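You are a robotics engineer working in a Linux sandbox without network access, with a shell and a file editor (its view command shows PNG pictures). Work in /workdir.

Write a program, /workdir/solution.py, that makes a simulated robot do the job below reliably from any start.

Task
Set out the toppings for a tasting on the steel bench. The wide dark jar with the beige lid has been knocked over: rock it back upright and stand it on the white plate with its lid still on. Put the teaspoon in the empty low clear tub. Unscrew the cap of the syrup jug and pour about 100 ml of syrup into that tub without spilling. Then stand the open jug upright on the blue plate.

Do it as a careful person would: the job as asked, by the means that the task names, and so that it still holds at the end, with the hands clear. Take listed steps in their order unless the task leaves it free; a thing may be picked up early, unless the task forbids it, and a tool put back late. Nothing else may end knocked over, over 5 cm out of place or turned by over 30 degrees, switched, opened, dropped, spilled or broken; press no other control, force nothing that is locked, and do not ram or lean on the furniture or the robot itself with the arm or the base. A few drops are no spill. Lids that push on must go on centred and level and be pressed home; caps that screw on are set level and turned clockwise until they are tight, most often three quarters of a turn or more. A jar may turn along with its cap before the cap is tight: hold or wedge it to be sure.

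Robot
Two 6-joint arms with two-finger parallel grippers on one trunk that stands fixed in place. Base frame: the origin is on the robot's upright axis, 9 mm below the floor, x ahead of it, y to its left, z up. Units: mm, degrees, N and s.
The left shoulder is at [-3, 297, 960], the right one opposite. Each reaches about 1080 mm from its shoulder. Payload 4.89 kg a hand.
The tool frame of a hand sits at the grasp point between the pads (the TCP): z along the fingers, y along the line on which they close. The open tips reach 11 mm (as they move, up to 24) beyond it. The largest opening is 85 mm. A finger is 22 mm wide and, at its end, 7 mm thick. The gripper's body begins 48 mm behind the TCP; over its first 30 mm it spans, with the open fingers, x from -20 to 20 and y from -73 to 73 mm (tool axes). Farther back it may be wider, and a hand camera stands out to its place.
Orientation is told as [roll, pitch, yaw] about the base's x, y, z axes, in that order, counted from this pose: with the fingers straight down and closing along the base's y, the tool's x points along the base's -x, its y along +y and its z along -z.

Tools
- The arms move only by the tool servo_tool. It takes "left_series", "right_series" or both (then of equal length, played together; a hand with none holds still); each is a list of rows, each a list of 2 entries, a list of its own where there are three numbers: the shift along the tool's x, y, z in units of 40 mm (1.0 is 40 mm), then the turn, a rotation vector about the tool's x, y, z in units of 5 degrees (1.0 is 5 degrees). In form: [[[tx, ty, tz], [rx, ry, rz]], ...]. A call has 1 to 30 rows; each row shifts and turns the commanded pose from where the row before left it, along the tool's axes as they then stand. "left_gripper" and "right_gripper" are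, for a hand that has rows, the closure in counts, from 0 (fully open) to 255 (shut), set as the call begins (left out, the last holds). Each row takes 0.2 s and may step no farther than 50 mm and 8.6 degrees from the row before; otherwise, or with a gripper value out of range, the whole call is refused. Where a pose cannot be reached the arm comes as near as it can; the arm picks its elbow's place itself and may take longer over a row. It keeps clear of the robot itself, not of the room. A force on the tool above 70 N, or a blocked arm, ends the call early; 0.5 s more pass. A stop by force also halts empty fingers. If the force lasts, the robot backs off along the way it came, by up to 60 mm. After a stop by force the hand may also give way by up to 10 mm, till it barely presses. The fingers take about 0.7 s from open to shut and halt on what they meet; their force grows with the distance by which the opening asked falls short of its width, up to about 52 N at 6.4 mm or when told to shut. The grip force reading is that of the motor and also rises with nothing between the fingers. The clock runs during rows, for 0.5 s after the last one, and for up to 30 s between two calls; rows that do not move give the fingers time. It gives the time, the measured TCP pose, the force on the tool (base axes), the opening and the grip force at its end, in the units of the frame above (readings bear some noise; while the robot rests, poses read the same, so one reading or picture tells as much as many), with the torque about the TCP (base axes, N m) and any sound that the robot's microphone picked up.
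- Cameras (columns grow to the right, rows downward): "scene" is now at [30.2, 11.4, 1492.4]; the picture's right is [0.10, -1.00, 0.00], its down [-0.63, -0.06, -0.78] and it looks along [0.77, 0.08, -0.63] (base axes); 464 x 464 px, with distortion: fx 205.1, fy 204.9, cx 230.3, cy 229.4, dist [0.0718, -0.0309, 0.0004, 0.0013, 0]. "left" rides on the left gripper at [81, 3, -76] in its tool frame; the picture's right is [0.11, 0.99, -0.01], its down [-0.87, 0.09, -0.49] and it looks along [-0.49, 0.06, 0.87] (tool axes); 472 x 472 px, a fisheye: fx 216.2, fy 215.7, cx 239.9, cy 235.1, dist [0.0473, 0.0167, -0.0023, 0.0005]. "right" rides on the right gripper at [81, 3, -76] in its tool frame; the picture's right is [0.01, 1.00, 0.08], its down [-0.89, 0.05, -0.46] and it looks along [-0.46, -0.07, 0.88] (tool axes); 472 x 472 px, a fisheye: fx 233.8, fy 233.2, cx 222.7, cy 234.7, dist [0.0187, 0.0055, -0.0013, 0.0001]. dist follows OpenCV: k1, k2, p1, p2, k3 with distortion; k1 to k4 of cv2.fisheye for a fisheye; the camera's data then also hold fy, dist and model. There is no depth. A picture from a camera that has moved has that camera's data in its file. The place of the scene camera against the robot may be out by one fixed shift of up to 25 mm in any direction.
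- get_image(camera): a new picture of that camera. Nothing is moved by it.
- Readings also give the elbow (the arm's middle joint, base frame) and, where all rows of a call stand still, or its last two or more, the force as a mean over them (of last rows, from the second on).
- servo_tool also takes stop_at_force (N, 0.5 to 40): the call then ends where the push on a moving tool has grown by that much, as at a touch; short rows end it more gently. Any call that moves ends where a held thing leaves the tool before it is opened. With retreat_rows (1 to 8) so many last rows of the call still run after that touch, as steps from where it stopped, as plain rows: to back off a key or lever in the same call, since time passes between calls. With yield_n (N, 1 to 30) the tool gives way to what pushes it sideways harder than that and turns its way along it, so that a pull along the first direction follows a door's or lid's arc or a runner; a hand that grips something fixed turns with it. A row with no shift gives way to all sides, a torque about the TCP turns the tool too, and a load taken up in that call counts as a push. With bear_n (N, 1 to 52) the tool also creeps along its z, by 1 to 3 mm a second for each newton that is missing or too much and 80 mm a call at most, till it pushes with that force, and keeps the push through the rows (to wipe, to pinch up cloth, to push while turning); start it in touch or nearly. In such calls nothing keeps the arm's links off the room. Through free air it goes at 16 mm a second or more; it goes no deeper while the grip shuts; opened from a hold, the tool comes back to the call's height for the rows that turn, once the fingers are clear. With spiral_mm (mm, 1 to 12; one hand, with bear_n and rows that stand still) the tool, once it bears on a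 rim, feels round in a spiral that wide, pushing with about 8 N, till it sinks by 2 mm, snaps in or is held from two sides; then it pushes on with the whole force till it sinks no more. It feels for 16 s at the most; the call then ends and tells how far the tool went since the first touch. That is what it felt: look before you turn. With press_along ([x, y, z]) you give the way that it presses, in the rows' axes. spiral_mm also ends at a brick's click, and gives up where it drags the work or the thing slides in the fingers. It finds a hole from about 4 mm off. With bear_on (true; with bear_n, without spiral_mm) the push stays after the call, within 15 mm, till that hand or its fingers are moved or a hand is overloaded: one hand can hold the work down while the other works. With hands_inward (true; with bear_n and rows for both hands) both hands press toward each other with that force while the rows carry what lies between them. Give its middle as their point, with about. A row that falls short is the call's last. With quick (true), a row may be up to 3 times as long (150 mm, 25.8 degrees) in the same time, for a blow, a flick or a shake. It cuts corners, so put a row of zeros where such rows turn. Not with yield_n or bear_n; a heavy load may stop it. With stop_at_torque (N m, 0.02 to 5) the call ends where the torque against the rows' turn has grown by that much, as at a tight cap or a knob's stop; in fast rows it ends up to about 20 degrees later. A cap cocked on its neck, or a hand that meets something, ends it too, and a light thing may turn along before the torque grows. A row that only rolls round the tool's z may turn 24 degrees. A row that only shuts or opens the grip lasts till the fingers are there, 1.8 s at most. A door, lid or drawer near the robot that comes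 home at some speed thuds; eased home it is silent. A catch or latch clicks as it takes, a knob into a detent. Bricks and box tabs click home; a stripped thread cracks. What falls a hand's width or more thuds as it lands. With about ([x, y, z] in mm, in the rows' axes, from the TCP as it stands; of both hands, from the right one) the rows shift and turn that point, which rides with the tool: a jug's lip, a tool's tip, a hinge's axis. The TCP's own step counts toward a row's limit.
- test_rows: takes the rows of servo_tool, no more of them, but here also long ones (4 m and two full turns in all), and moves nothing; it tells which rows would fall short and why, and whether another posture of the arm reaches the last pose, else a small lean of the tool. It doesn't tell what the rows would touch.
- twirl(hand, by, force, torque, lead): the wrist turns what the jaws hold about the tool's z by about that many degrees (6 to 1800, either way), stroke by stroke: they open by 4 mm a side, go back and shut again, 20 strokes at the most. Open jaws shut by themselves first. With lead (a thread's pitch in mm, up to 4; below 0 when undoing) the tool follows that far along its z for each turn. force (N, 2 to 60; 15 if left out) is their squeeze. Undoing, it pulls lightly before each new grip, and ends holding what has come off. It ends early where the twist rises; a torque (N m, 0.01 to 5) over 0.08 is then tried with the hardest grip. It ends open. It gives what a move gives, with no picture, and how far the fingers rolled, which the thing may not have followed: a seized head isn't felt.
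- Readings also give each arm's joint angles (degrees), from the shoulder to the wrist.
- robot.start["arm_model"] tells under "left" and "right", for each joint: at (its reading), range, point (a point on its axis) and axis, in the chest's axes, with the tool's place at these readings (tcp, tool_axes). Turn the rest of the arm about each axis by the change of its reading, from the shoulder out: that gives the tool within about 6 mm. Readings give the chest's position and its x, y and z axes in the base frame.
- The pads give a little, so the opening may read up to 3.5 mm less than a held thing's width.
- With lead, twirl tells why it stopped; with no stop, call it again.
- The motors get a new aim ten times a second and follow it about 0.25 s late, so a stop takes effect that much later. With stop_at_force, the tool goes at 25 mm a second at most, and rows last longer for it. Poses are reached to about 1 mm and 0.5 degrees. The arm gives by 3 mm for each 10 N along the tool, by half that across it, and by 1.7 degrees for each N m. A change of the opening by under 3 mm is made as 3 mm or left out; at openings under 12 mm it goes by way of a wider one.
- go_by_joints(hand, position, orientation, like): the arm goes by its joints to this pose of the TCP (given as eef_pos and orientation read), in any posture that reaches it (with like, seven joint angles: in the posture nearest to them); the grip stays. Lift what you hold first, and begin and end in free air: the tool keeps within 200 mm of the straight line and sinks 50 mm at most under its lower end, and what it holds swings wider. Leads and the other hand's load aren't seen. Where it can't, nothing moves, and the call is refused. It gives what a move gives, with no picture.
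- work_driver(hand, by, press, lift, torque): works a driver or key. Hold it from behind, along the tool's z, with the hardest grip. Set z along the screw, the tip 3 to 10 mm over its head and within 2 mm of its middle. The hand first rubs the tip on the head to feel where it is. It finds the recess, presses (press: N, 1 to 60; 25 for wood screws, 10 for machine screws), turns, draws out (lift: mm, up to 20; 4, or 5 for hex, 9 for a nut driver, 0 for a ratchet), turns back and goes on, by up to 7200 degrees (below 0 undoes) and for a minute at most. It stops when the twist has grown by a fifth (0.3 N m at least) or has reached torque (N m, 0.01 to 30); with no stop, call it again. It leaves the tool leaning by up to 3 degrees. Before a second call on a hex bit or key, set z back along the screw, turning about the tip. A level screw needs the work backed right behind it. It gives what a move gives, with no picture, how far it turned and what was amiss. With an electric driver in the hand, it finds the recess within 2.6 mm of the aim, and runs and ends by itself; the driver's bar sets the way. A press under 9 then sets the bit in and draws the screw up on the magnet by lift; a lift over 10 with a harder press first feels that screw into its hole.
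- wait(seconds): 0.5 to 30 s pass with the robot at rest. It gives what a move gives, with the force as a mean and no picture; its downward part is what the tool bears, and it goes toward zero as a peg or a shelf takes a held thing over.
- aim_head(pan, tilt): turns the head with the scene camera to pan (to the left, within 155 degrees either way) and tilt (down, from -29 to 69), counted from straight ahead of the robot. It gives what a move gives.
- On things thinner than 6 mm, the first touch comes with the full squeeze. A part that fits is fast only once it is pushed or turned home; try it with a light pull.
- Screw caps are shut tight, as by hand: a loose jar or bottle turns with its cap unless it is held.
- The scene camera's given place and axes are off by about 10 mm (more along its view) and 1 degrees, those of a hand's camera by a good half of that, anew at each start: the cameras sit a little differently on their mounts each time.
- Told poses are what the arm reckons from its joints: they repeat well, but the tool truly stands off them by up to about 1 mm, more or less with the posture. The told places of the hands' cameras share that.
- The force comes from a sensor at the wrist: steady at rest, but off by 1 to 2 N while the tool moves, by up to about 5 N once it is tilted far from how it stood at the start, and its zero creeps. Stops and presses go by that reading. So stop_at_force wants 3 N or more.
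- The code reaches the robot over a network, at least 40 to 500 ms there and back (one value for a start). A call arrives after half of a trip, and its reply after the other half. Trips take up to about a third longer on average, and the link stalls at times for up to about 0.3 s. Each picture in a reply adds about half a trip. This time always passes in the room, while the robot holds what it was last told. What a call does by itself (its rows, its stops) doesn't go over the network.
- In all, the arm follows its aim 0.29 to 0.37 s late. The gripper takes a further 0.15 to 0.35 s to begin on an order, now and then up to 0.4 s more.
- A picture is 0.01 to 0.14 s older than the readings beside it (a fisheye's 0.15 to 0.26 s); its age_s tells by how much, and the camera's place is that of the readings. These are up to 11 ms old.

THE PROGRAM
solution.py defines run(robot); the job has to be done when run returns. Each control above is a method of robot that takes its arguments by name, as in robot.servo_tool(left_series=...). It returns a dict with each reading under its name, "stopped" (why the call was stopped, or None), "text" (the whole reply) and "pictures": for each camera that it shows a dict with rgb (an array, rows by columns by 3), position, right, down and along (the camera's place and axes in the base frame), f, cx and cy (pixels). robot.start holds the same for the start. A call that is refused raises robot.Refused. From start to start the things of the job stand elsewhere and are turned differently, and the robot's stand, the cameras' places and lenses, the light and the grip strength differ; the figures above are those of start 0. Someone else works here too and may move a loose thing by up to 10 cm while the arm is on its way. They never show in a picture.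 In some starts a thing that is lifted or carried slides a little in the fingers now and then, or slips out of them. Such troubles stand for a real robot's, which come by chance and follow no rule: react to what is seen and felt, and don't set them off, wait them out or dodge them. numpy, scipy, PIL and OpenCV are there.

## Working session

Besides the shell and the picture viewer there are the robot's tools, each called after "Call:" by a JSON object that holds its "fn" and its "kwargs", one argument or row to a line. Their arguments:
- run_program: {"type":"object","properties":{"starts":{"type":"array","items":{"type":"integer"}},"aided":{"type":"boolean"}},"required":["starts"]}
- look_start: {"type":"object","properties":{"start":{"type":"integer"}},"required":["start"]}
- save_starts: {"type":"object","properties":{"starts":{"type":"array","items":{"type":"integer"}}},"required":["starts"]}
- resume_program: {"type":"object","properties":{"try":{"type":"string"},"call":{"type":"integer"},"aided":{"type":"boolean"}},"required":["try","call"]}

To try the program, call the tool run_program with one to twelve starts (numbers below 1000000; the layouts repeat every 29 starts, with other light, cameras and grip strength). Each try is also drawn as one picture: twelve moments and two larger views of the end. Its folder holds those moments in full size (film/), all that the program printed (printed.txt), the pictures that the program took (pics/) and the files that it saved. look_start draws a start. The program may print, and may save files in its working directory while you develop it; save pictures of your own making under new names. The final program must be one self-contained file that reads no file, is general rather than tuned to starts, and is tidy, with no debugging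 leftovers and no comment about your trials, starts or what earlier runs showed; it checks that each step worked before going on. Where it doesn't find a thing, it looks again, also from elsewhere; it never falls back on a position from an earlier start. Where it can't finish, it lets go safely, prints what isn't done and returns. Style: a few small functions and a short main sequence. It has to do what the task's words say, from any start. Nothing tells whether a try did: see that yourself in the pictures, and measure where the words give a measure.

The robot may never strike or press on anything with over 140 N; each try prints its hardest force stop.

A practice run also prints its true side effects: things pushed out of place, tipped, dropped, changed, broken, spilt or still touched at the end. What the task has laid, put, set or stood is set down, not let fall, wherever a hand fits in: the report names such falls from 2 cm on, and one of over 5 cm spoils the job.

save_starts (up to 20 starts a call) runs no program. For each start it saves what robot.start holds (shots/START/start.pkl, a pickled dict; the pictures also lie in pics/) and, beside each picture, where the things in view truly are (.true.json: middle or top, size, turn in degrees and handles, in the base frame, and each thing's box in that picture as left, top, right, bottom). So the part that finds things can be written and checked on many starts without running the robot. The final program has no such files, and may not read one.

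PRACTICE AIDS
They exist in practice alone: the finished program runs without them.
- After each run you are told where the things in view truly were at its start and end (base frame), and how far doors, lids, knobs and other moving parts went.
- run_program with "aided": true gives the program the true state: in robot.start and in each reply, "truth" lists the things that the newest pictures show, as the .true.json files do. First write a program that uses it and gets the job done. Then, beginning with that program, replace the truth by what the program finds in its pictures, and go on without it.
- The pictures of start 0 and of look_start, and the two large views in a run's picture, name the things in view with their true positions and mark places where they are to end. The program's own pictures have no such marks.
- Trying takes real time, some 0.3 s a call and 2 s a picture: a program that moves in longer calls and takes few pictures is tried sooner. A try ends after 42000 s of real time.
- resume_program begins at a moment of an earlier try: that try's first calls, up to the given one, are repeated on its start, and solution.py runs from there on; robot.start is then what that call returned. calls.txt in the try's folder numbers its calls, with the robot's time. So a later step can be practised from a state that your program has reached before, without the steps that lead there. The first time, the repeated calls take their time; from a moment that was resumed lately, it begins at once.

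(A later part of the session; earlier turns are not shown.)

```bash
cd /workdir; cat > truth.py <<'E'
import json,glob,pickle,os
import numpy as np
def truth(s):
    out={}
    for c in ['scene','left','right']:
        for t in json.load(open(f'shots/{s}/pics/000_{c}.true.json'))['things']:
            out[(t['name'],tuple(t['centre']))]=t
    return list(out.values())
def starts():
    return sorted(int(x) for x in os.listdir('shots'))
if __name__=='__main__':
    for s in starts():
        d=pickle.load(open(f'shots/{s}/start.pkl','rb'))
        print(s,'L',d['left_eef_pos'],'R',d['right_eef_pos'],d['head pan, tilt'])
        for t in sorted(truth(s),key=lambda t:t['name']):
            print('   ',t['name'],t['centre'],t['size'],t['yaw'],t['tilt'],t['foot_top_z'],t.get('handles',''))
E
python3 truth.py
```

```text
0 L [372.1, 110.6, 1252.6] R [348.7, -169.1, 1298.1] [5.6, 39.1]
    hazelnut spread jar [774.0, 168.0, 904.0] [92.0, 92.0, 155.0] 95.0 90 [852.0, 957.0] 
    maple syrup jug [760.0, -9.0, 961.0] [108.0, 98.0, 205.0] -146.0 0 [859.0, 1064.0] 
    portion tub [716.0, -272.0, 889.0] [100.0, 98.0, 60.0] 53.0 0 [859.0, 919.0] 
    side plate [765.0, 332.0, 869.0] [200.0, 197.0, 20.0] -107.0 0 [859.0, 879.0] 
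    side plate [1022.0, 15.0, 869.0] [200.0, 197.0, 20.0] -164.0 0 [859.0, 879.0] 
    teaspoon [948.0, -385.0, 866.0] [140.0, 29.0, 14.0] 100.0 0 [859.0, 873.0] [[952.0, -405.0, 866.0]]
1 L [466.5, 85.5, 1193.7] R [499.4, -255.6, 1238.7] [1.4, 43.8]
    hazelnut spread jar [879.0, 170.0, 901.0] [92.0, 92.0, 155.0] 78.0 90 [848.0, 953.0] 
    jug cap [836.0, -12.0, 1053.0] [41.0, 41.0, 20.0] 165.0 0 [1043.0, 1063.0] 
    maple syrup jug [833.0, -11.0, 958.0] [108.0, 98.0, 205.0] 165.0 0 [855.0, 1060.0] 
    portion tub [741.0, -433.0, 886.0] [100.0, 98.0, 60.0] -108.0 0 [855.0, 916.0] 
    side plate [815.0, 454.0, 865.0] [200.0, 197.0, 20.0] -91.0 0 [855.0, 875.0] 
    side plate [1009.0, -75.0, 865.0] [200.0, 197.0, 20.0] 2.0 0 [855.0, 875.0] 
    teaspoon [945.0, -224.0, 862.0] [140.0, 29.0, 14.0] 17.0 0 [855.0, 869.0] [[926.0, -230.0, 862.0]]
2 L [456.3, 127.4, 1188.9] R [511.5, -228.6, 1195.9] [-3.2, 40.1]
    hazelnut spread jar [847.0, 104.0, 893.0] [92.0, 92.0, 155.0] 92.0 90 [834.0, 951.0] 
    jar lid [777.0, 101.0, 893.0] [81.0, 81.0, 21.0] 92.0 90 [841.0, 944.0] 
    jug cap [681.0, 92.0, 1045.0] [41.0, 41.0, 20.0] 141.0 0 [1035.0, 1055.0] 
    maple syrup jug [680.0, 95.0, 949.0] [108.0, 98.0, 205.0] 94.0 0 [847.0, 1052.0] 
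    portion tub [679.0, -362.0, 877.0] [100.0, 98.0, 60.0] 46.0 0 [847.0, 907.0] 
    side plate [810.0, 309.0, 857.0] [200.0, 197.0, 20.0] -172.0 0 [847.0, 867.0] 
    side plate [981.0, -124.0, 857.0] [200.0, 197.0, 20.0] -167.0 0 [847.0, 867.0] 
    teaspoon [797.0, -397.0, 854.0] [140.0, 29.0, 14.0] 47.0 0 [847.0, 861.0] [[784.0, -411.0, 853.0]]
3 L [436.4, 185.4, 1258.8] R [429.7, -200.5, 1262.5] [0.1, 40.1]
    hazelnut spread jar [795.0, 159.0, 888.0] [92.0, 92.0, 155.0] 73.0 90 [830.0, 945.0] 
    jug cap [702.0, 74.0, 1039.0] [41.0, 41.0, 20.0] -161.0 0 [1029.0, 1049.0] 
    maple syrup jug [698.0, 73.0, 944.0] [108.0, 98.0, 205.0] -161.0 0 [841.0, 1046.0] 
    portion tub [663.0, -164.0, 872.0] [100.0, 98.0, 60.0] -44.0 0 [841.0, 902.0] 
    side plate [677.0, 445.0, 851.0] [200.0, 197.0, 20.0] -3.0 0 [841.0, 861.0] 
    side plate [911.0, -124.0, 851.0] [200.0, 197.0, 20.0] -18.0 0 [841.0, 861.0] 
    teaspoon [774.0, -620.0, 849.0] [140.0, 29.0, 14.0] -82.0 0 [841.0, 856.0] [[771.0, -601.0, 848.0]]
4 L [441.8, 172.0, 1222.6] R [482.1, -284.9, 1245.6] [6.7, 36.9]
    hazelnut spread jar [797.0, 250.0, 896.0] [92.0, 92.0, 155.0] 89.0 90 [843.0, 949.0] 
    jar lid [727.0, 251.0, 896.0] [81.0, 81.0, 21.0] 89.0 90 [849.0, 943.0] 
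    jug cap [667.0, -10.0, 1049.0] [41.0, 41.0, 20.0] -36.0 0 [1039.0, 1059.0] 
    maple syrup jug [666.0, -14.0, 953.0] [108.0, 98.0, 205.0] -102.0 0 [850.0, 1055.0] 
    portion tub [731.0, -226.0, 881.0] [100.0, 98.0, 60.0] -45.0 0 [850.0, 911.0] 
    side plate [751.0, 424.0, 860.0] [200.0, 197.0, 20.0] -83.0 0 [850.0, 870.0] 
    side plate [924.0, 11.0, 860.0] [200.0, 197.0, 20.0] 92.0 0 [850.0, 870.0] 
    teaspoon [957.0, -317.0, 858.0] [140.0, 29.0, 14.0] 98.0 0 [850.0, 865.0] [[960.0, -336.0, 857.0]]
5 L [470.7, 57.6, 1164.7] R [530.8, -382.2, 1217.6] [-6.9, 42.2]
    hazelnut spread jar [806.0, 14.0, 895.0] [92.0, 92.0, 155.0] -85.0 90 [831.0, 958.0] 
    jar lid [736.0, 7.0, 895.0] [81.0, 81.0, 21.0] -85.0 90 [839.0, 950.0] 
    jug cap [848.0, -78.0, 1047.0] [41.0, 41.0, 20.0] 96.0 0 [1037.0, 1057.0] 
    maple syrup jug [850.0, -75.0, 951.0] [108.0, 98.0, 205.0] 51.0 0 [849.0, 1054.0] 
    portion tub [758.0, -331.0, 879.0] [100.0, 98.0, 60.0] -173.0 0 [849.0, 909.0] 
    side plate [898.0, 188.0, 859.0] [200.0, 197.0, 20.0] 96.0 0 [849.0, 869.0] 
    side plate [943.0, -308.0, 859.0] [200.0, 197.0, 20.0] -102.0 0 [849.0, 869.0] 
    teaspoon [726.0, -518.0, 856.0] [140.0, 29.0, 14.0] -4.0 0 [849.0, 863.0] [[706.0, -517.0, 856.0]]
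6 L [516.9, 637.8, 1226.8] R [449.1, -336.0, 1279.3] [-2.2, 32.4]
    hazelnut spread jar [895.0, 57.0, 894.0] [92.0, 92.0, 155.0] -92.0 90 [834.0, 954.0] 
    maple syrup jug [762.0, 59.0, 950.0] [108.0, 98.0, 205.0] -117.0 0 [848.0, 1053.0] 
    portion tub [723.0, -410.0, 878.0] [100.0, 98.0, 60.0] 132.0 0 [848.0, 908.0] 
    side plate [763.0, 282.0, 858.0] [200.0, 197.0, 20.0] -164.0 0 [848.0, 868.0] 
    side plate [1033.0, -197.0, 858.0] [200.0, 197.0, 20.0] -59.0 0 [848.0, 868.0] 
    teaspoon [868.0, -574.0, 855.0] [140.0, 29.0, 14.0] -151.0 0 [848.0, 862.0] [[885.0, -565.0, 855.0]]
8 L [382.6, 66.2, 1274.5] R [486.9, -277.6, 1208.3] [-1.5, 42.3]
    hazelnut spread jar [769.0, 10.0, 896.0] [92.0, 92.0, 155.0] 92.0 90 [843.0, 949.0] 
    jug cap [641.0, -57.0, 1049.0] [41.0, 41.0, 20.0] -158.0 0 [1039.0, 1059.0] 
    maple syrup jug [638.0, -54.0, 953.0] [108.0, 98.0, 205.0] 134.0 0 [850.0, 1055.0] 
    portion tub [847.0, -393.0, 881.0] [100.0, 98.0, 60.0] -80.0 0 [850.0, 911.0] 
    side plate [632.0, 320.0, 860.0] [200.0, 197.0, 20.0] 177.0 0 [850.0, 870.0] 
    side plate [904.0, -150.0, 860.0] [200.0, 197.0, 20.0] 98.0 0 [850.0, 870.0] 
    teaspoon [966.0, -382.0, 858.0] [140.0, 29.0, 14.0] -55.0 0 [850.0, 865.0] [[954.0, -366.0, 857.0]]
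9 L [372.3, 109.5, 1251.1] R [473.9, -298.8, 1265.7] [0.8, 35.5]
    hazelnut spread jar [796.0, 101.0, 887.0] [92.0, 92.0, 155.0] 82.0 90 [834.0, 939.0] 
    jug cap [661.0, -77.0, 1040.0] [41.0, 41.0, 20.0] 26.0 0 [1030.0, 1050.0] 
    maple syrup jug [663.0, -80.0, 944.0] [108.0, 98.0, 205.0] -59.0 0 [841.0, 1046.0] 
    portion tub [655.0, -258.0, 871.0] [100.0, 98.0, 60.0] 39.0 0 [841.0, 902.0] 
    side plate [796.0, 406.0, 851.0] [200.0, 197.0, 20.0] -158.0 0 [841.0, 861.0] 
    side plate [965.0, -184.0, 851.0] [200.0, 197.0, 20.0] -120.0 0 [841.0, 861.0] 
    teaspoon [752.0, -466.0, 848.0] [140.0, 29.0, 14.0] 164.0 0 [841.0, 855.0] [[771.0, -472.0, 848.0]]
12 L [399.8, 553.8, 1195.0] R [466.5, -311.0, 1229.1] [-0.6, 33.8]
    hazelnut spread jar [865.0, 169.0, 892.0] [92.0, 92.0, 155.0] 84.0 90 [840.0, 945.0] 
    jug cap [701.0, -117.0, 1045.0] [41.0, 41.0, 20.0] -120.0 0 [1035.0, 1055.0] 
    maple syrup jug [698.0, -120.0, 949.0] [108.0, 98.0, 205.0] -135.0 0 [847.0, 1052.0] 
    portion tub [747.0, -425.0, 877.0] [100.0, 98.0, 60.0] 167.0 0 [847.0, 907.0] 
    side plate [821.0, 312.0, 857.0] [200.0, 197.0, 20.0] 17.0 0 [847.0, 867.0] 
    side plate [1014.0, -201.0, 857.0] [200.0, 197.0, 20.0] 113.0 0 [847.0, 867.0] 
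    teaspoon [909.0, -380.0, 854.0] [140.0, 29.0, 14.0] -5.0 0 [847.0, 861.0] [[890.0, -378.0, 854.0]]
13 L [443.7, 432.7, 1216.2] R [449.6, -521.2, 1244.7] [-17.8, 36.8]
    hazelnut spread jar [846.0, -165.0, 900.0] [92.0, 92.0, 155.0] 43.0 90 [848.0, 953.0] 
    jug cap [679.0, -347.0, 1053.0] [41.0, 41.0, 20.0] 106.0 0 [1043.0, 1063.0] 
    maple syrup jug [678.0, -343.0, 957.0] [108.0, 98.0, 205.0] 106.0 0 [855.0, 1060.0] 
    portion tub [493.0, -482.0, 885.0] [100.0, 98.0, 60.0] 159.0 0 [855.0, 915.0] 
    side plate [949.0, 112.0, 865.0] [200.0, 197.0, 20.0] 26.0 0 [855.0, 875.0] 
    side plate [843.0, -485.0, 865.0] [200.0, 197.0, 20.0] 154.0 0 [855.0, 875.0] 
    teaspoon [797.0, -686.0, 862.0] [140.0, 29.0, 14.0] -42.0 0 [855.0, 869.0] [[782.0, -674.0, 861.0]]
14 L [460.6, 111.9, 1206.4] R [396.8, -259.6, 1293.2] [6.2, 40.8]
    hazelnut spread jar [827.0, 244.0, 899.0] [92.0, 92.0, 155.0] 92.0 90 [851.0, 947.0] 
    jar lid [757.0, 241.0, 899.0] [81.0, 81.0, 21.0] 92.0 90 [857.0, 941.0] 
    jug cap [772.0, -156.0, 1051.0] [41.0, 41.0, 20.0] -71.0 0 [1041.0, 1061.0] 
    maple syrup jug [770.0, -160.0, 955.0] [108.0, 98.0, 205.0] -115.0 0 [853.0, 1058.0] 
    portion tub [752.0, -326.0, 883.0] [100.0, 98.0, 60.0] -107.0 0 [853.0, 913.0] 
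    side plate [787.0, 477.0, 863.0] [200.0, 197.0, 20.0] -162.0 0 [853.0, 873.0] 
    side plate [999.0, 29.0, 863.0] [200.0, 197.0, 20.0] -93.0 0 [853.0, 873.0] 
    teaspoon [1011.0, -446.0, 860.0] [140.0, 29.0, 14.0] -142.0 0 [853.0, 867.0] [[1026.0, -434.0, 860.0]]
15 L [527.5, 190.1, 1198.9] R [549.3, -265.3, 1193.9] [4.2, 40.1]
    hazelnut spread jar [805.0, 205.0, 902.0] [92.0, 92.0, 155.0] 88.0 90 [849.0, 955.0] 
    jar lid [735.0, 208.0, 902.0] [81.0, 81.0, 21.0] 88.0 90 [856.0, 948.0] 
    jug cap [738.0, -64.0, 1055.0] [41.0, 41.0, 20.0] -52.0 0 [1045.0, 1065.0] 
    maple syrup jug [738.0, -68.0, 959.0] [108.0, 98.0, 205.0] -87.0 0 [856.0, 1061.0] 
    portion tub [727.0, -280.0, 887.0] [100.0, 98.0, 60.0] -41.0 0 [856.0, 917.0] 
    side plate [852.0, 377.0, 866.0] [200.0, 197.0, 20.0] 140.0 0 [856.0, 876.0] 
    side plate [1018.0, -38.0, 866.0] [200.0, 197.0, 20.0] -48.0 0 [856.0, 876.0] 
    teaspoon [899.0, -322.0, 864.0] [140.0, 29.0, 14.0] 145.0 0 [856.0, 871.0] [[915.0, -333.0, 863.0]]
16 L [386.9, -25.7, 1283.7] R [344.2, -528.3, 1294.9] [-43.7, 34.7]
    hazelnut spread jar [702.0, -560.0, 901.0] [92.0, 92.0, 155.0] 58.0 90 [848.0, 953.0] 
    jug cap [406.0, -657.0, 1053.0] [41.0, 41.0, 20.0] -102.0 0 [1043.0, 1063.0] 
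    maple syrup jug [406.0, -661.0, 958.0] [108.0, 98.0, 205.0] -102.0 0 [855.0, 1060.0] 
    portion tub [253.0, -738.0, 885.0] [100.0, 98.0, 60.0] 65.0 0 [855.0, 916.0] 
    side plate [794.0, -422.0, 865.0] [200.0, 197.0, 20.0] -156.0 0 [855.0, 875.0] 
    side plate [593.0, -877.0, 865.0] [200.0, 197.0, 20.0] 144.0 0 [855.0, 875.0] 
    teaspoon [246.0, -1034.0, 862.0] [140.0, 29.0, 14.0] -83.0 0 [855.0, 869.0] [[243.0, -1015.0, 862.0]]
17 L [365.2, 132.4, 1299.9] R [363.4, -133.5, 1280.3] [5.4, 29.8]
    hazelnut spread jar [817.0, 145.0, 904.0] [92.0, 92.0, 155.0] -93.0 90 [851.0, 956.0] 
    maple syrup jug [744.0, 61.0, 961.0] [108.0, 98.0, 205.0] 61.0 0 [858.0, 1063.0] 
    portion tub [702.0, -171.0, 888.0] [100.0, 98.0, 60.0] -162.0 0 [858.0, 919.0] 
    side plate [762.0, 558.0, 868.0] [200.0, 197.0, 20.0] 29.0 0 [858.0, 878.0] 
    side plate [1050.0, -154.0, 868.0] [200.0, 197.0, 20.0] 161.0 0 [858.0, 878.0] 
    teaspoon [884.0, -577.0, 865.0] [140.0, 29.0, 14.0] 172.0 0 [858.0, 872.0] [[903.0, -579.0, 865.0]]
18 L [395.2, 562.9, 1222.1] R [466.8, -310.2, 1221.1] [-0.7, 42.8]
    hazelnut spread jar [789.0, 148.0, 892.0] [92.0, 92.0, 155.0] 81.0 90 [840.0, 945.0] 
    maple syrup jug [743.0, 52.0, 949.0] [108.0, 98.0, 205.0] -116.0 0 [847.0, 1052.0] 
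    portion tub [738.0, -548.0, 877.0] [100.0, 98.0, 60.0] -175.0 0 [847.0, 907.0] 
    side plate [778.0, 472.0, 857.0] [200.0, 197.0, 20.0] 72.0 0 [847.0, 867.0] 
    side plate [1012.0, -179.0, 857.0] [200.0, 197.0, 20.0] 33.0 0 [847.0, 867.0] 
    teaspoon [874.0, -526.0, 854.0] [140.0, 29.0, 14.0] 110.0 0 [847.0, 861.0] [[881.0, -544.0, 854.0]]
19 L [387.3, -14.3, 1265.0] R [395.3, -499.0, 1294.2] [-35.9, 27.4]
    hazelnut spread jar [774.0, -385.0, 896.0] [92.0, 92.0, 155.0] 38.0 90 [833.0, 959.0] 
    jug cap [611.0, -416.0, 1049.0] [41.0, 41.0, 20.0] -22.0 0 [1039.0, 1059.0] 
    maple syrup jug [611.0, -420.0, 952.0] [108.0, 98.0, 205.0] -91.0 0 [850.0, 1055.0] 
    portion tub [272.0, -854.0, 880.0] [100.0, 98.0, 60.0] -70.0 0 [850.0, 910.0] 
    side plate [937.0, -172.0, 860.0] [200.0, 197.0, 20.0] 32.0 0 [850.0, 870.0] 
    side plate [714.0, -776.0, 860.0] [200.0, 197.0, 20.0] 135.0 0 [850.0, 870.0] 
    teaspoon [416.0, -892.0, 857.0] [140.0, 29.0, 14.0] 42.0 0 [850.0, 864.0] [[402.0, -905.0, 857.0]]
20 L [528.8, 185.5, 1185.8] R [543.4, -256.0, 1210.7] [-0.9, 33.8]
    hazelnut spread jar [818.0, 198.0, 889.0] [92.0, 92.0, 155.0] 81.0 90 [836.0, 941.0] 
    jar lid [748.0, 209.0, 889.0] [81.0, 81.0, 21.0] 81.0 90 [842.0, 935.0] 
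    jug cap [756.0, 22.0, 1042.0] [41.0, 41.0, 20.0] -35.0 0 [1032.0, 1052.0] 
    maple syrup jug [759.0, 19.0, 946.0] [108.0, 98.0, 205.0] -55.0 0 [843.0, 1048.0] 
    portion tub [786.0, -309.0, 874.0] [100.0, 98.0, 60.0] 136.0 0 [843.0, 904.0] 
    side plate [767.0, 353.0, 853.0] [200.0, 197.0, 20.0] -100.0 0 [843.0, 863.0] 
    side plate [1017.0, -41.0, 853.0] [200.0, 197.0, 20.0] -133.0 0 [843.0, 863.0] 
    teaspoon [724.0, -458.0, 850.0] [140.0, 29.0, 14.0] -30.0 0 [843.0, 857.0] [[707.0, -448.0, 850.0]]
21 L [380.5, 76.8, 1282.0] R [466.9, -309.9, 1255.0] [-0.3, 46.3]
    hazelnut spread jar [758.0, 125.0, 890.0] [92.0, 92.0, 155.0] -80.0 90 [837.0, 942.0] 
    jug cap [718.0, -244.0, 1042.0] [41.0, 41.0, 20.0] -148.0 0 [1032.0, 1052.0] 
    maple syrup jug [715.0, -246.0, 947.0] [108.0, 98.0, 205.0] -148.0 0 [844.0, 1049.0] 
    portion tub [777.0, -395.0, 874.0] [100.0, 98.0, 60.0] -111.0 0 [844.0, 905.0] 
    side plate [791.0, 351.0, 854.0] [200.0, 197.0, 20.0] -163.0 0 [844.0, 864.0] 
    side plate [848.0, 1.0, 854.0] [200.0, 197.0, 20.0] -80.0 0 [844.0, 864.0] 
    teaspoon [1061.0, -160.0, 851.0] [140.0, 29.0, 14.0] 169.0 0 [844.0, 858.0] [[1080.0, -164.0, 851.0]]
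22 L [366.7, 127.2, 1299.7] R [471.3, -303.5, 1192.8] [3.9, 34.5]
    hazelnut spread jar [818.0, 272.0, 900.0] [92.0, 92.0, 155.0] 107.0 90 [840.0, 961.0] 
    maple syrup jug [892.0, -170.0, 957.0] [108.0, 98.0, 205.0] -173.0 0 [854.0, 1059.0] 
    portion tub [851.0, -403.0, 885.0] [100.0, 98.0, 60.0] 169.0 0 [854.0, 915.0] 
    side plate [703.0, 431.0, 864.0] [200.0, 197.0, 20.0] 171.0 0 [854.0, 874.0] 
    side plate [987.0, 75.0, 864.0] [200.0, 197.0, 20.0] 14.0 0 [854.0, 874.0] 
    teaspoon [914.0, -273.0, 861.0] [140.0, 29.0, 14.0] 170.0 0 [854.0, 869.0] [[933.0, -276.0, 861.0]]
23 L [377.6, 88.9, 1296.3] R [458.1, -322.9, 1244.4] [4.9, 35.3]
    hazelnut spread jar [850.0, 139.0, 902.0] [92.0, 92.0, 155.0] 85.0 90 [844.0, 961.0] 
    jug cap [755.0, -50.0, 1055.0] [41.0, 41.0, 20.0] 120.0 0 [1045.0, 1065.0] 
    maple syrup jug [754.0, -46.0, 959.0] [108.0, 98.0, 205.0] 95.0 0 [856.0, 1061.0] 
    portion tub [687.0, -248.0, 887.0] [100.0, 98.0, 60.0] 117.0 0 [856.0, 917.0] 
    side plate [736.0, 483.0, 866.0] [200.0, 197.0, 20.0] 15.0 0 [856.0, 876.0] 
    side plate [1034.0, -129.0, 866.0] [200.0, 197.0, 20.0] 36.0 0 [856.0, 876.0] 
    teaspoon [913.0, -544.0, 863.0] [140.0, 29.0, 14.0] -106.0 0 [856.0, 870.0] [[918.0, -526.0, 863.0]]
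24 L [387.3, -25.4, 1239.2] R [336.4, -514.3, 1209.1] [-45.9, 26.2]
    hazelnut spread jar [692.0, -569.0, 901.0] [92.0, 92.0, 155.0] -103.0 90 [848.0, 954.0] 
    jar lid [623.0, -554.0, 901.0] [81.0, 81.0, 21.0] -103.0 90 [855.0, 947.0] 
    jug cap [563.0, -546.0, 1054.0] [41.0, 41.0, 20.0] -45.0 0 [1044.0, 1064.0] 
    maple syrup jug [562.0, -550.0, 958.0] [108.0, 98.0, 205.0] -101.0 0 [856.0, 1061.0] 
    portion tub [381.0, -664.0, 886.0] [100.0, 98.0, 60.0] 147.0 0 [856.0, 916.0] 
    side plate [803.0, -436.0, 866.0] [200.0, 197.0, 20.0] 121.0 0 [856.0, 876.0] 
    side plate [541.0, -838.0, 866.0] [200.0, 197.0, 20.0] 155.0 0 [856.0, 876.0] 
    teaspoon [182.0, -868.0, 863.0] [140.0, 29.0, 14.0] -13.0 0 [856.0, 870.0] [[163.0, -864.0, 862.0]]
25 L [358.6, 624.7, 1275.1] R [428.7, -202.8, 1264.5] [3.4, 28.4]
    hazelnut spread jar [960.0, 180.0, 935.0] [92.0, 92.0, 155.0] -13.0 0 [857.0, 1012.0] 
    maple syrup jug [869.0, 191.0, 960.0] [108.0, 98.0, 205.0] 11.0 0 [857.0, 1062.0] 
    portion tub [726.0, -222.0, 888.0] [100.0, 98.0, 60.0] -139.0 0 [857.0, 918.0] 
    side plate [877.0, 386.0, 867.0] [200.0, 197.0, 20.0] 14.0 0 [857.0, 877.0] 
    side plate [948.0, -70.0, 867.0] [200.0, 197.0, 20.0] 107.0 0 [857.0, 877.0] 
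    teaspoon [865.0, -405.0, 864.0] [140.0, 29.0, 14.0] -158.0 0 [857.0, 871.0] [[883.0, -397.0, 864.0]]
29 L [530.3, 180.1, 1196.5] R [427.4, -205.7, 1237.9] [4.6, 36.1]
    hazelnut spread jar [749.0, 162.0, 904.0] [92.0, 92.0, 155.0] 95.0 90 [852.0, 957.0] 
    jar lid [679.0, 156.0, 904.0] [81.0, 81.0, 21.0] 95.0 90 [858.0, 951.0] 
    jug cap [763.0, -7.0, 1057.0] [41.0, 41.0, 20.0] -96.0 0 [1047.0, 1067.0] 
    maple syrup jug [760.0, -9.0, 961.0] [108.0, 98.0, 205.0] -146.0 0 [859.0, 1064.0] 
    portion tub [716.0, -272.0, 889.0] [100.0, 98.0, 60.0] 53.0 0 [859.0, 919.0] 
    side plate [765.0, 332.0, 869.0] [200.0, 197.0, 20.0] -107.0 0 [859.0, 879.0] 
    side plate [1022.0, 15.0, 869.0] [200.0, 197.0, 20.0] -164.0 0 [859.0, 879.0] 
    teaspoon [948.0, -385.0, 866.0] [140.0, 29.0, 14.0] 100.0 0 [859.0, 873.0] [[952.0, -405.0, 866.0]]
31 L [364.8, 132.8, 1274.8] R [339.4, -187.5, 1293.1] [-1.9, 38.7]
    hazelnut spread jar [821.0, 116.0, 892.0] [92.0, 92.0, 155.0] 83.0 90 [840.0, 945.0] 
    jug cap [681.0, 91.0, 1045.0] [41.0, 41.0, 20.0] 141.0 0 [1035.0, 1055.0] 
    maple syrup jug [680.0, 95.0, 949.0] [108.0, 98.0, 205.0] 94.0 0 [847.0, 1052.0] 
    portion tub [679.0, -362.0, 877.0] [100.0, 98.0, 60.0] 46.0 0 [847.0, 907.0] 
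    side plate [811.0, 309.0, 857.0] [200.0, 197.0, 20.0] -172.0 0 [847.0, 867.0] 
    side plate [981.0, -125.0, 857.0] [200.0, 197.0, 20.0] -167.0 0 [847.0, 867.0] 
    teaspoon [797.0, -397.0, 854.0] [140.0, 29.0, 14.0] 47.0 0 [847.0, 861.0] [[784.0, -411.0, 853.0]]
32 L [454.6, 133.6, 1185.8] R [496.1, -259.7, 1231.5] [0.5, 31.0]
    hazelnut spread jar [777.0, 158.0, 887.0] [92.0, 92.0, 155.0] 65.0 90 [834.0, 940.0] 
    jar lid [713.0, 188.0, 887.0] [81.0, 81.0, 21.0] 65.0 90 [841.0, 933.0] 
    jug cap [716.0, 61.0, 1039.0] [41.0, 41.0, 20.0] -145.0 0 [1029.0, 1049.0] 
    maple syrup jug [713.0, 59.0, 944.0] [108.0, 98.0, 205.0] -145.0 0 [841.0, 1046.0] 
    portion tub [663.0, -164.0, 872.0] [100.0, 98.0, 60.0] -44.0 0 [841.0, 902.0] 
    side plate [677.0, 445.0, 851.0] [200.0, 197.0, 20.0] -3.0 0 [841.0, 861.0] 
    side plate [911.0, -124.0, 851.0] [200.0, 197.0, 20.0] -18.0 0 [841.0, 861.0] 
    teaspoon [774.0, -620.0, 849.0] [140.0, 29.0, 14.0] -82.0 0 [841.0, 856.0] [[771.0, -601.0, 848.0]]
33 L [374.2, 104.0, 1257.5] R [437.4, -182.0, 1238.8] [6.9, 31.0]
    hazelnut spread jar [817.0, 235.0, 896.0] [92.0, 92.0, 155.0] 94.0 90 [843.0, 949.0] 
    jug cap [667.0, -10.0, 1049.0] [41.0, 41.0, 20.0] -36.0 0 [1039.0, 1059.0] 
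    maple syrup jug [666.0, -14.0, 953.0] [108.0, 98.0, 205.0] -102.0 0 [850.0, 1055.0] 
    portion tub [731.0, -226.0, 881.0] [100.0, 98.0, 60.0] -45.0 0 [850.0, 911.0] 
    side plate [751.0, 424.0, 860.0] [200.0, 197.0, 20.0] -83.0 0 [850.0, 870.0] 
    side plate [924.0, 10.0, 860.0] [200.0, 197.0, 20.0] 92.0 0 [850.0, 870.0] 
    teaspoon [957.0, -317.0, 858.0] [140.0, 29.0, 14.0] 98.0 0 [850.0, 865.0] [[960.0, -336.0, 857.0]]
34 L [375.4, 100.9, 1284.7] R [485.1, -368.0, 1236.3] [-9.8, 27.0]
    hazelnut spread jar [862.0, 58.0, 894.0] [92.0, 92.0, 155.0] -86.0 90 [842.0, 947.0] 
    maple syrup jug [850.0, -75.0, 951.0] [108.0, 98.0, 205.0] 51.0 0 [849.0, 1054.0] 
    portion tub [758.0, -331.0, 879.0] [100.0, 98.0, 60.0] -173.0 0 [849.0, 909.0] 
    side plate [898.0, 198.0, 859.0] [200.0, 197.0, 20.0] 97.0 0 [849.0, 869.0] 
    side plate [943.0, -308.0, 859.0] [200.0, 197.0, 20.0] -102.0 0 [849.0, 869.0] 
    teaspoon [726.0, -518.0, 856.0] [140.0, 29.0, 14.0] -4.0 0 [849.0, 863.0] [[706.0, -517.0, 856.0]]
35 L [453.5, 138.8, 1240.6] R [481.5, -286.7, 1204.1] [-0.6, 28.9]
    hazelnut spread jar [943.0, 88.0, 894.0] [92.0, 92.0, 155.0] 82.0 90 [832.0, 956.0] 
    jug cap [774.0, 78.0, 1046.0] [41.0, 41.0, 20.0] -98.0 0 [1036.0, 1056.0] 
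    maple syrup jug [774.0, 74.0, 950.0] [108.0, 98.0, 205.0] -98.0 0 [848.0, 1053.0] 
    portion tub [723.0, -410.0, 878.0] [100.0, 98.0, 60.0] 132.0 0 [848.0, 908.0] 
    side plate [763.0, 282.0, 858.0] [200.0, 197.0, 20.0] -164.0 0 [848.0, 868.0] 
    side plate [1033.0, -197.0, 858.0] [200.0, 197.0, 20.0] -59.0 0 [848.0, 868.0] 
    teaspoon [868.0, -574.0, 855.0] [140.0, 29.0, 14.0] -151.0 0 [848.0, 862.0] [[885.0, -565.0, 855.0]]
37 L [374.6, 101.8, 1258.0] R [531.4, -361.4, 1194.3] [-0.3, 29.6]
    hazelnut spread jar [760.0, 5.0, 897.0] [92.0, 92.0, 155.0] 101.0 90 [840.0, 953.0] 
    jug cap [637.0, -59.0, 1049.0] [41.0, 41.0, 20.0] -159.0 0 [1039.0, 1059.0] 
    maple syrup jug [634.0, -56.0, 953.0] [108.0, 98.0, 205.0] 133.0 0 [850.0, 1055.0] 
    portion tub [847.0, -393.0, 881.0] [100.0, 98.0, 60.0] -80.0 0 [850.0, 911.0] 
    side plate [632.0, 320.0, 860.0] [200.0, 197.0, 20.0] 177.0 0 [850.0, 870.0] 
    side plate [904.0, -150.0, 860.0] [200.0, 197.0, 20.0] 98.0 0 [850.0, 870.0] 
    teaspoon [965.0, -382.0, 858.0] [140.0, 29.0, 14.0] -55.0 0 [850.0, 865.0] [[954.0, -366.0, 857.0]]
39 L [421.8, 217.6, 1266.0] R [369.2, -119.1, 1277.6] [12.3, 35.9]
    hazelnut spread jar [757.0, 306.0, 899.0] [92.0, 92.0, 155.0] 94.0 90 [847.0, 952.0] 
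    jug cap [667.0, -4.0, 1053.0] [41.0, 41.0, 20.0] -10.0 0 [1043.0, 1063.0] 
    maple syrup jug [668.0, -8.0, 956.0] [108.0, 98.0, 205.0] -80.0 0 [854.0, 1059.0] 
    portion tub [944.0, -273.0, 884.0] [100.0, 98.0, 60.0] 136.0 0 [854.0, 914.0] 
    side plate [681.0, 711.0, 864.0] [200.0, 197.0, 20.0] 132.0 0 [854.0, 874.0] 
    side plate [897.0, 124.0, 864.0] [200.0, 197.0, 20.0] -75.0 0 [854.0, 874.0] 
    teaspoon [800.0, -269.0, 861.0] [140.0, 29.0, 14.0] 163.0 0 [854.0, 868.0] [[818.0, -274.0, 861.0]]
40 L [369.3, 119.3, 1299.6] R [481.2, -287.0, 1210.4] [3.5, 36.7]
    hazelnut spread jar [895.0, 143.0, 901.0] [92.0, 92.0, 155.0] 88.0 90 [849.0, 954.0] 
    maple syrup jug [752.0, 120.0, 958.0] [108.0, 98.0, 205.0] 177.0 0 [856.0, 1061.0] 
    portion tub [778.0, -273.0, 886.0] [100.0, 98.0, 60.0] -21.0 0 [856.0, 916.0] 
    side plate [862.0, 450.0, 866.0] [200.0, 197.0, 20.0] 152.0 0 [856.0, 876.0] 
    side plate [1040.0, -220.0, 866.0] [200.0, 197.0, 20.0] -77.0 0 [856.0, 876.0] 
    teaspoon [922.0, -473.0, 863.0] [140.0, 29.0, 14.0] -155.0 0 [856.0, 870.0] [[939.0, -465.0, 862.0]]
```

```bash
cd /workdir; mkdir -p tmp; cat > mont.py <<'E'
import cv2,sys,numpy as np
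def mont(files,out,cols=3,scale=1,crop=None,labels=None):
    ims=[]
    for i,f in enumerate(files):
        im=cv2.imread(f) if isinstance(f,str) else f
        if crop: im=im[crop[1]:crop[3],crop[0]:crop[2]]
        im=cv2.resize(im,None,fx=scale,fy=scale,interpolation=cv2.INTER_CUBIC)
        if labels: cv2.putText(im,str(labels[i]),(5,20),0,0.7,(0,0,255),2)
        ims.append(im)
    h=max(i.shape[0] for i in ims);w=max(i.shape[1] for i in ims)
    rows=(len(ims)+cols-1)//cols
    M=np.zeros((rows*h,cols*w,3),np.uint8)
    for i,im in enumerate(ims):
        M[i//cols*h:i//cols*h+im.shape[0],i%cols*w:i%cols*w+im.shape[1]]=im
    cv2.imwrite(out,M)
E
python3 -c "
from mont import *
S=[0,1,2,3,5,13,16,19,25]
mont([f'shots/{s}/pics/000_scene.png' for s in S],'tmp/m1.png',3,1,labels=S)
mont([f'shots/{s}/pics/000_left.png' for s in [1,2,15,20]],'tmp/m2.png',2,1.6,labels=[1,2,15,20])
"
```

```text
(no output)
```

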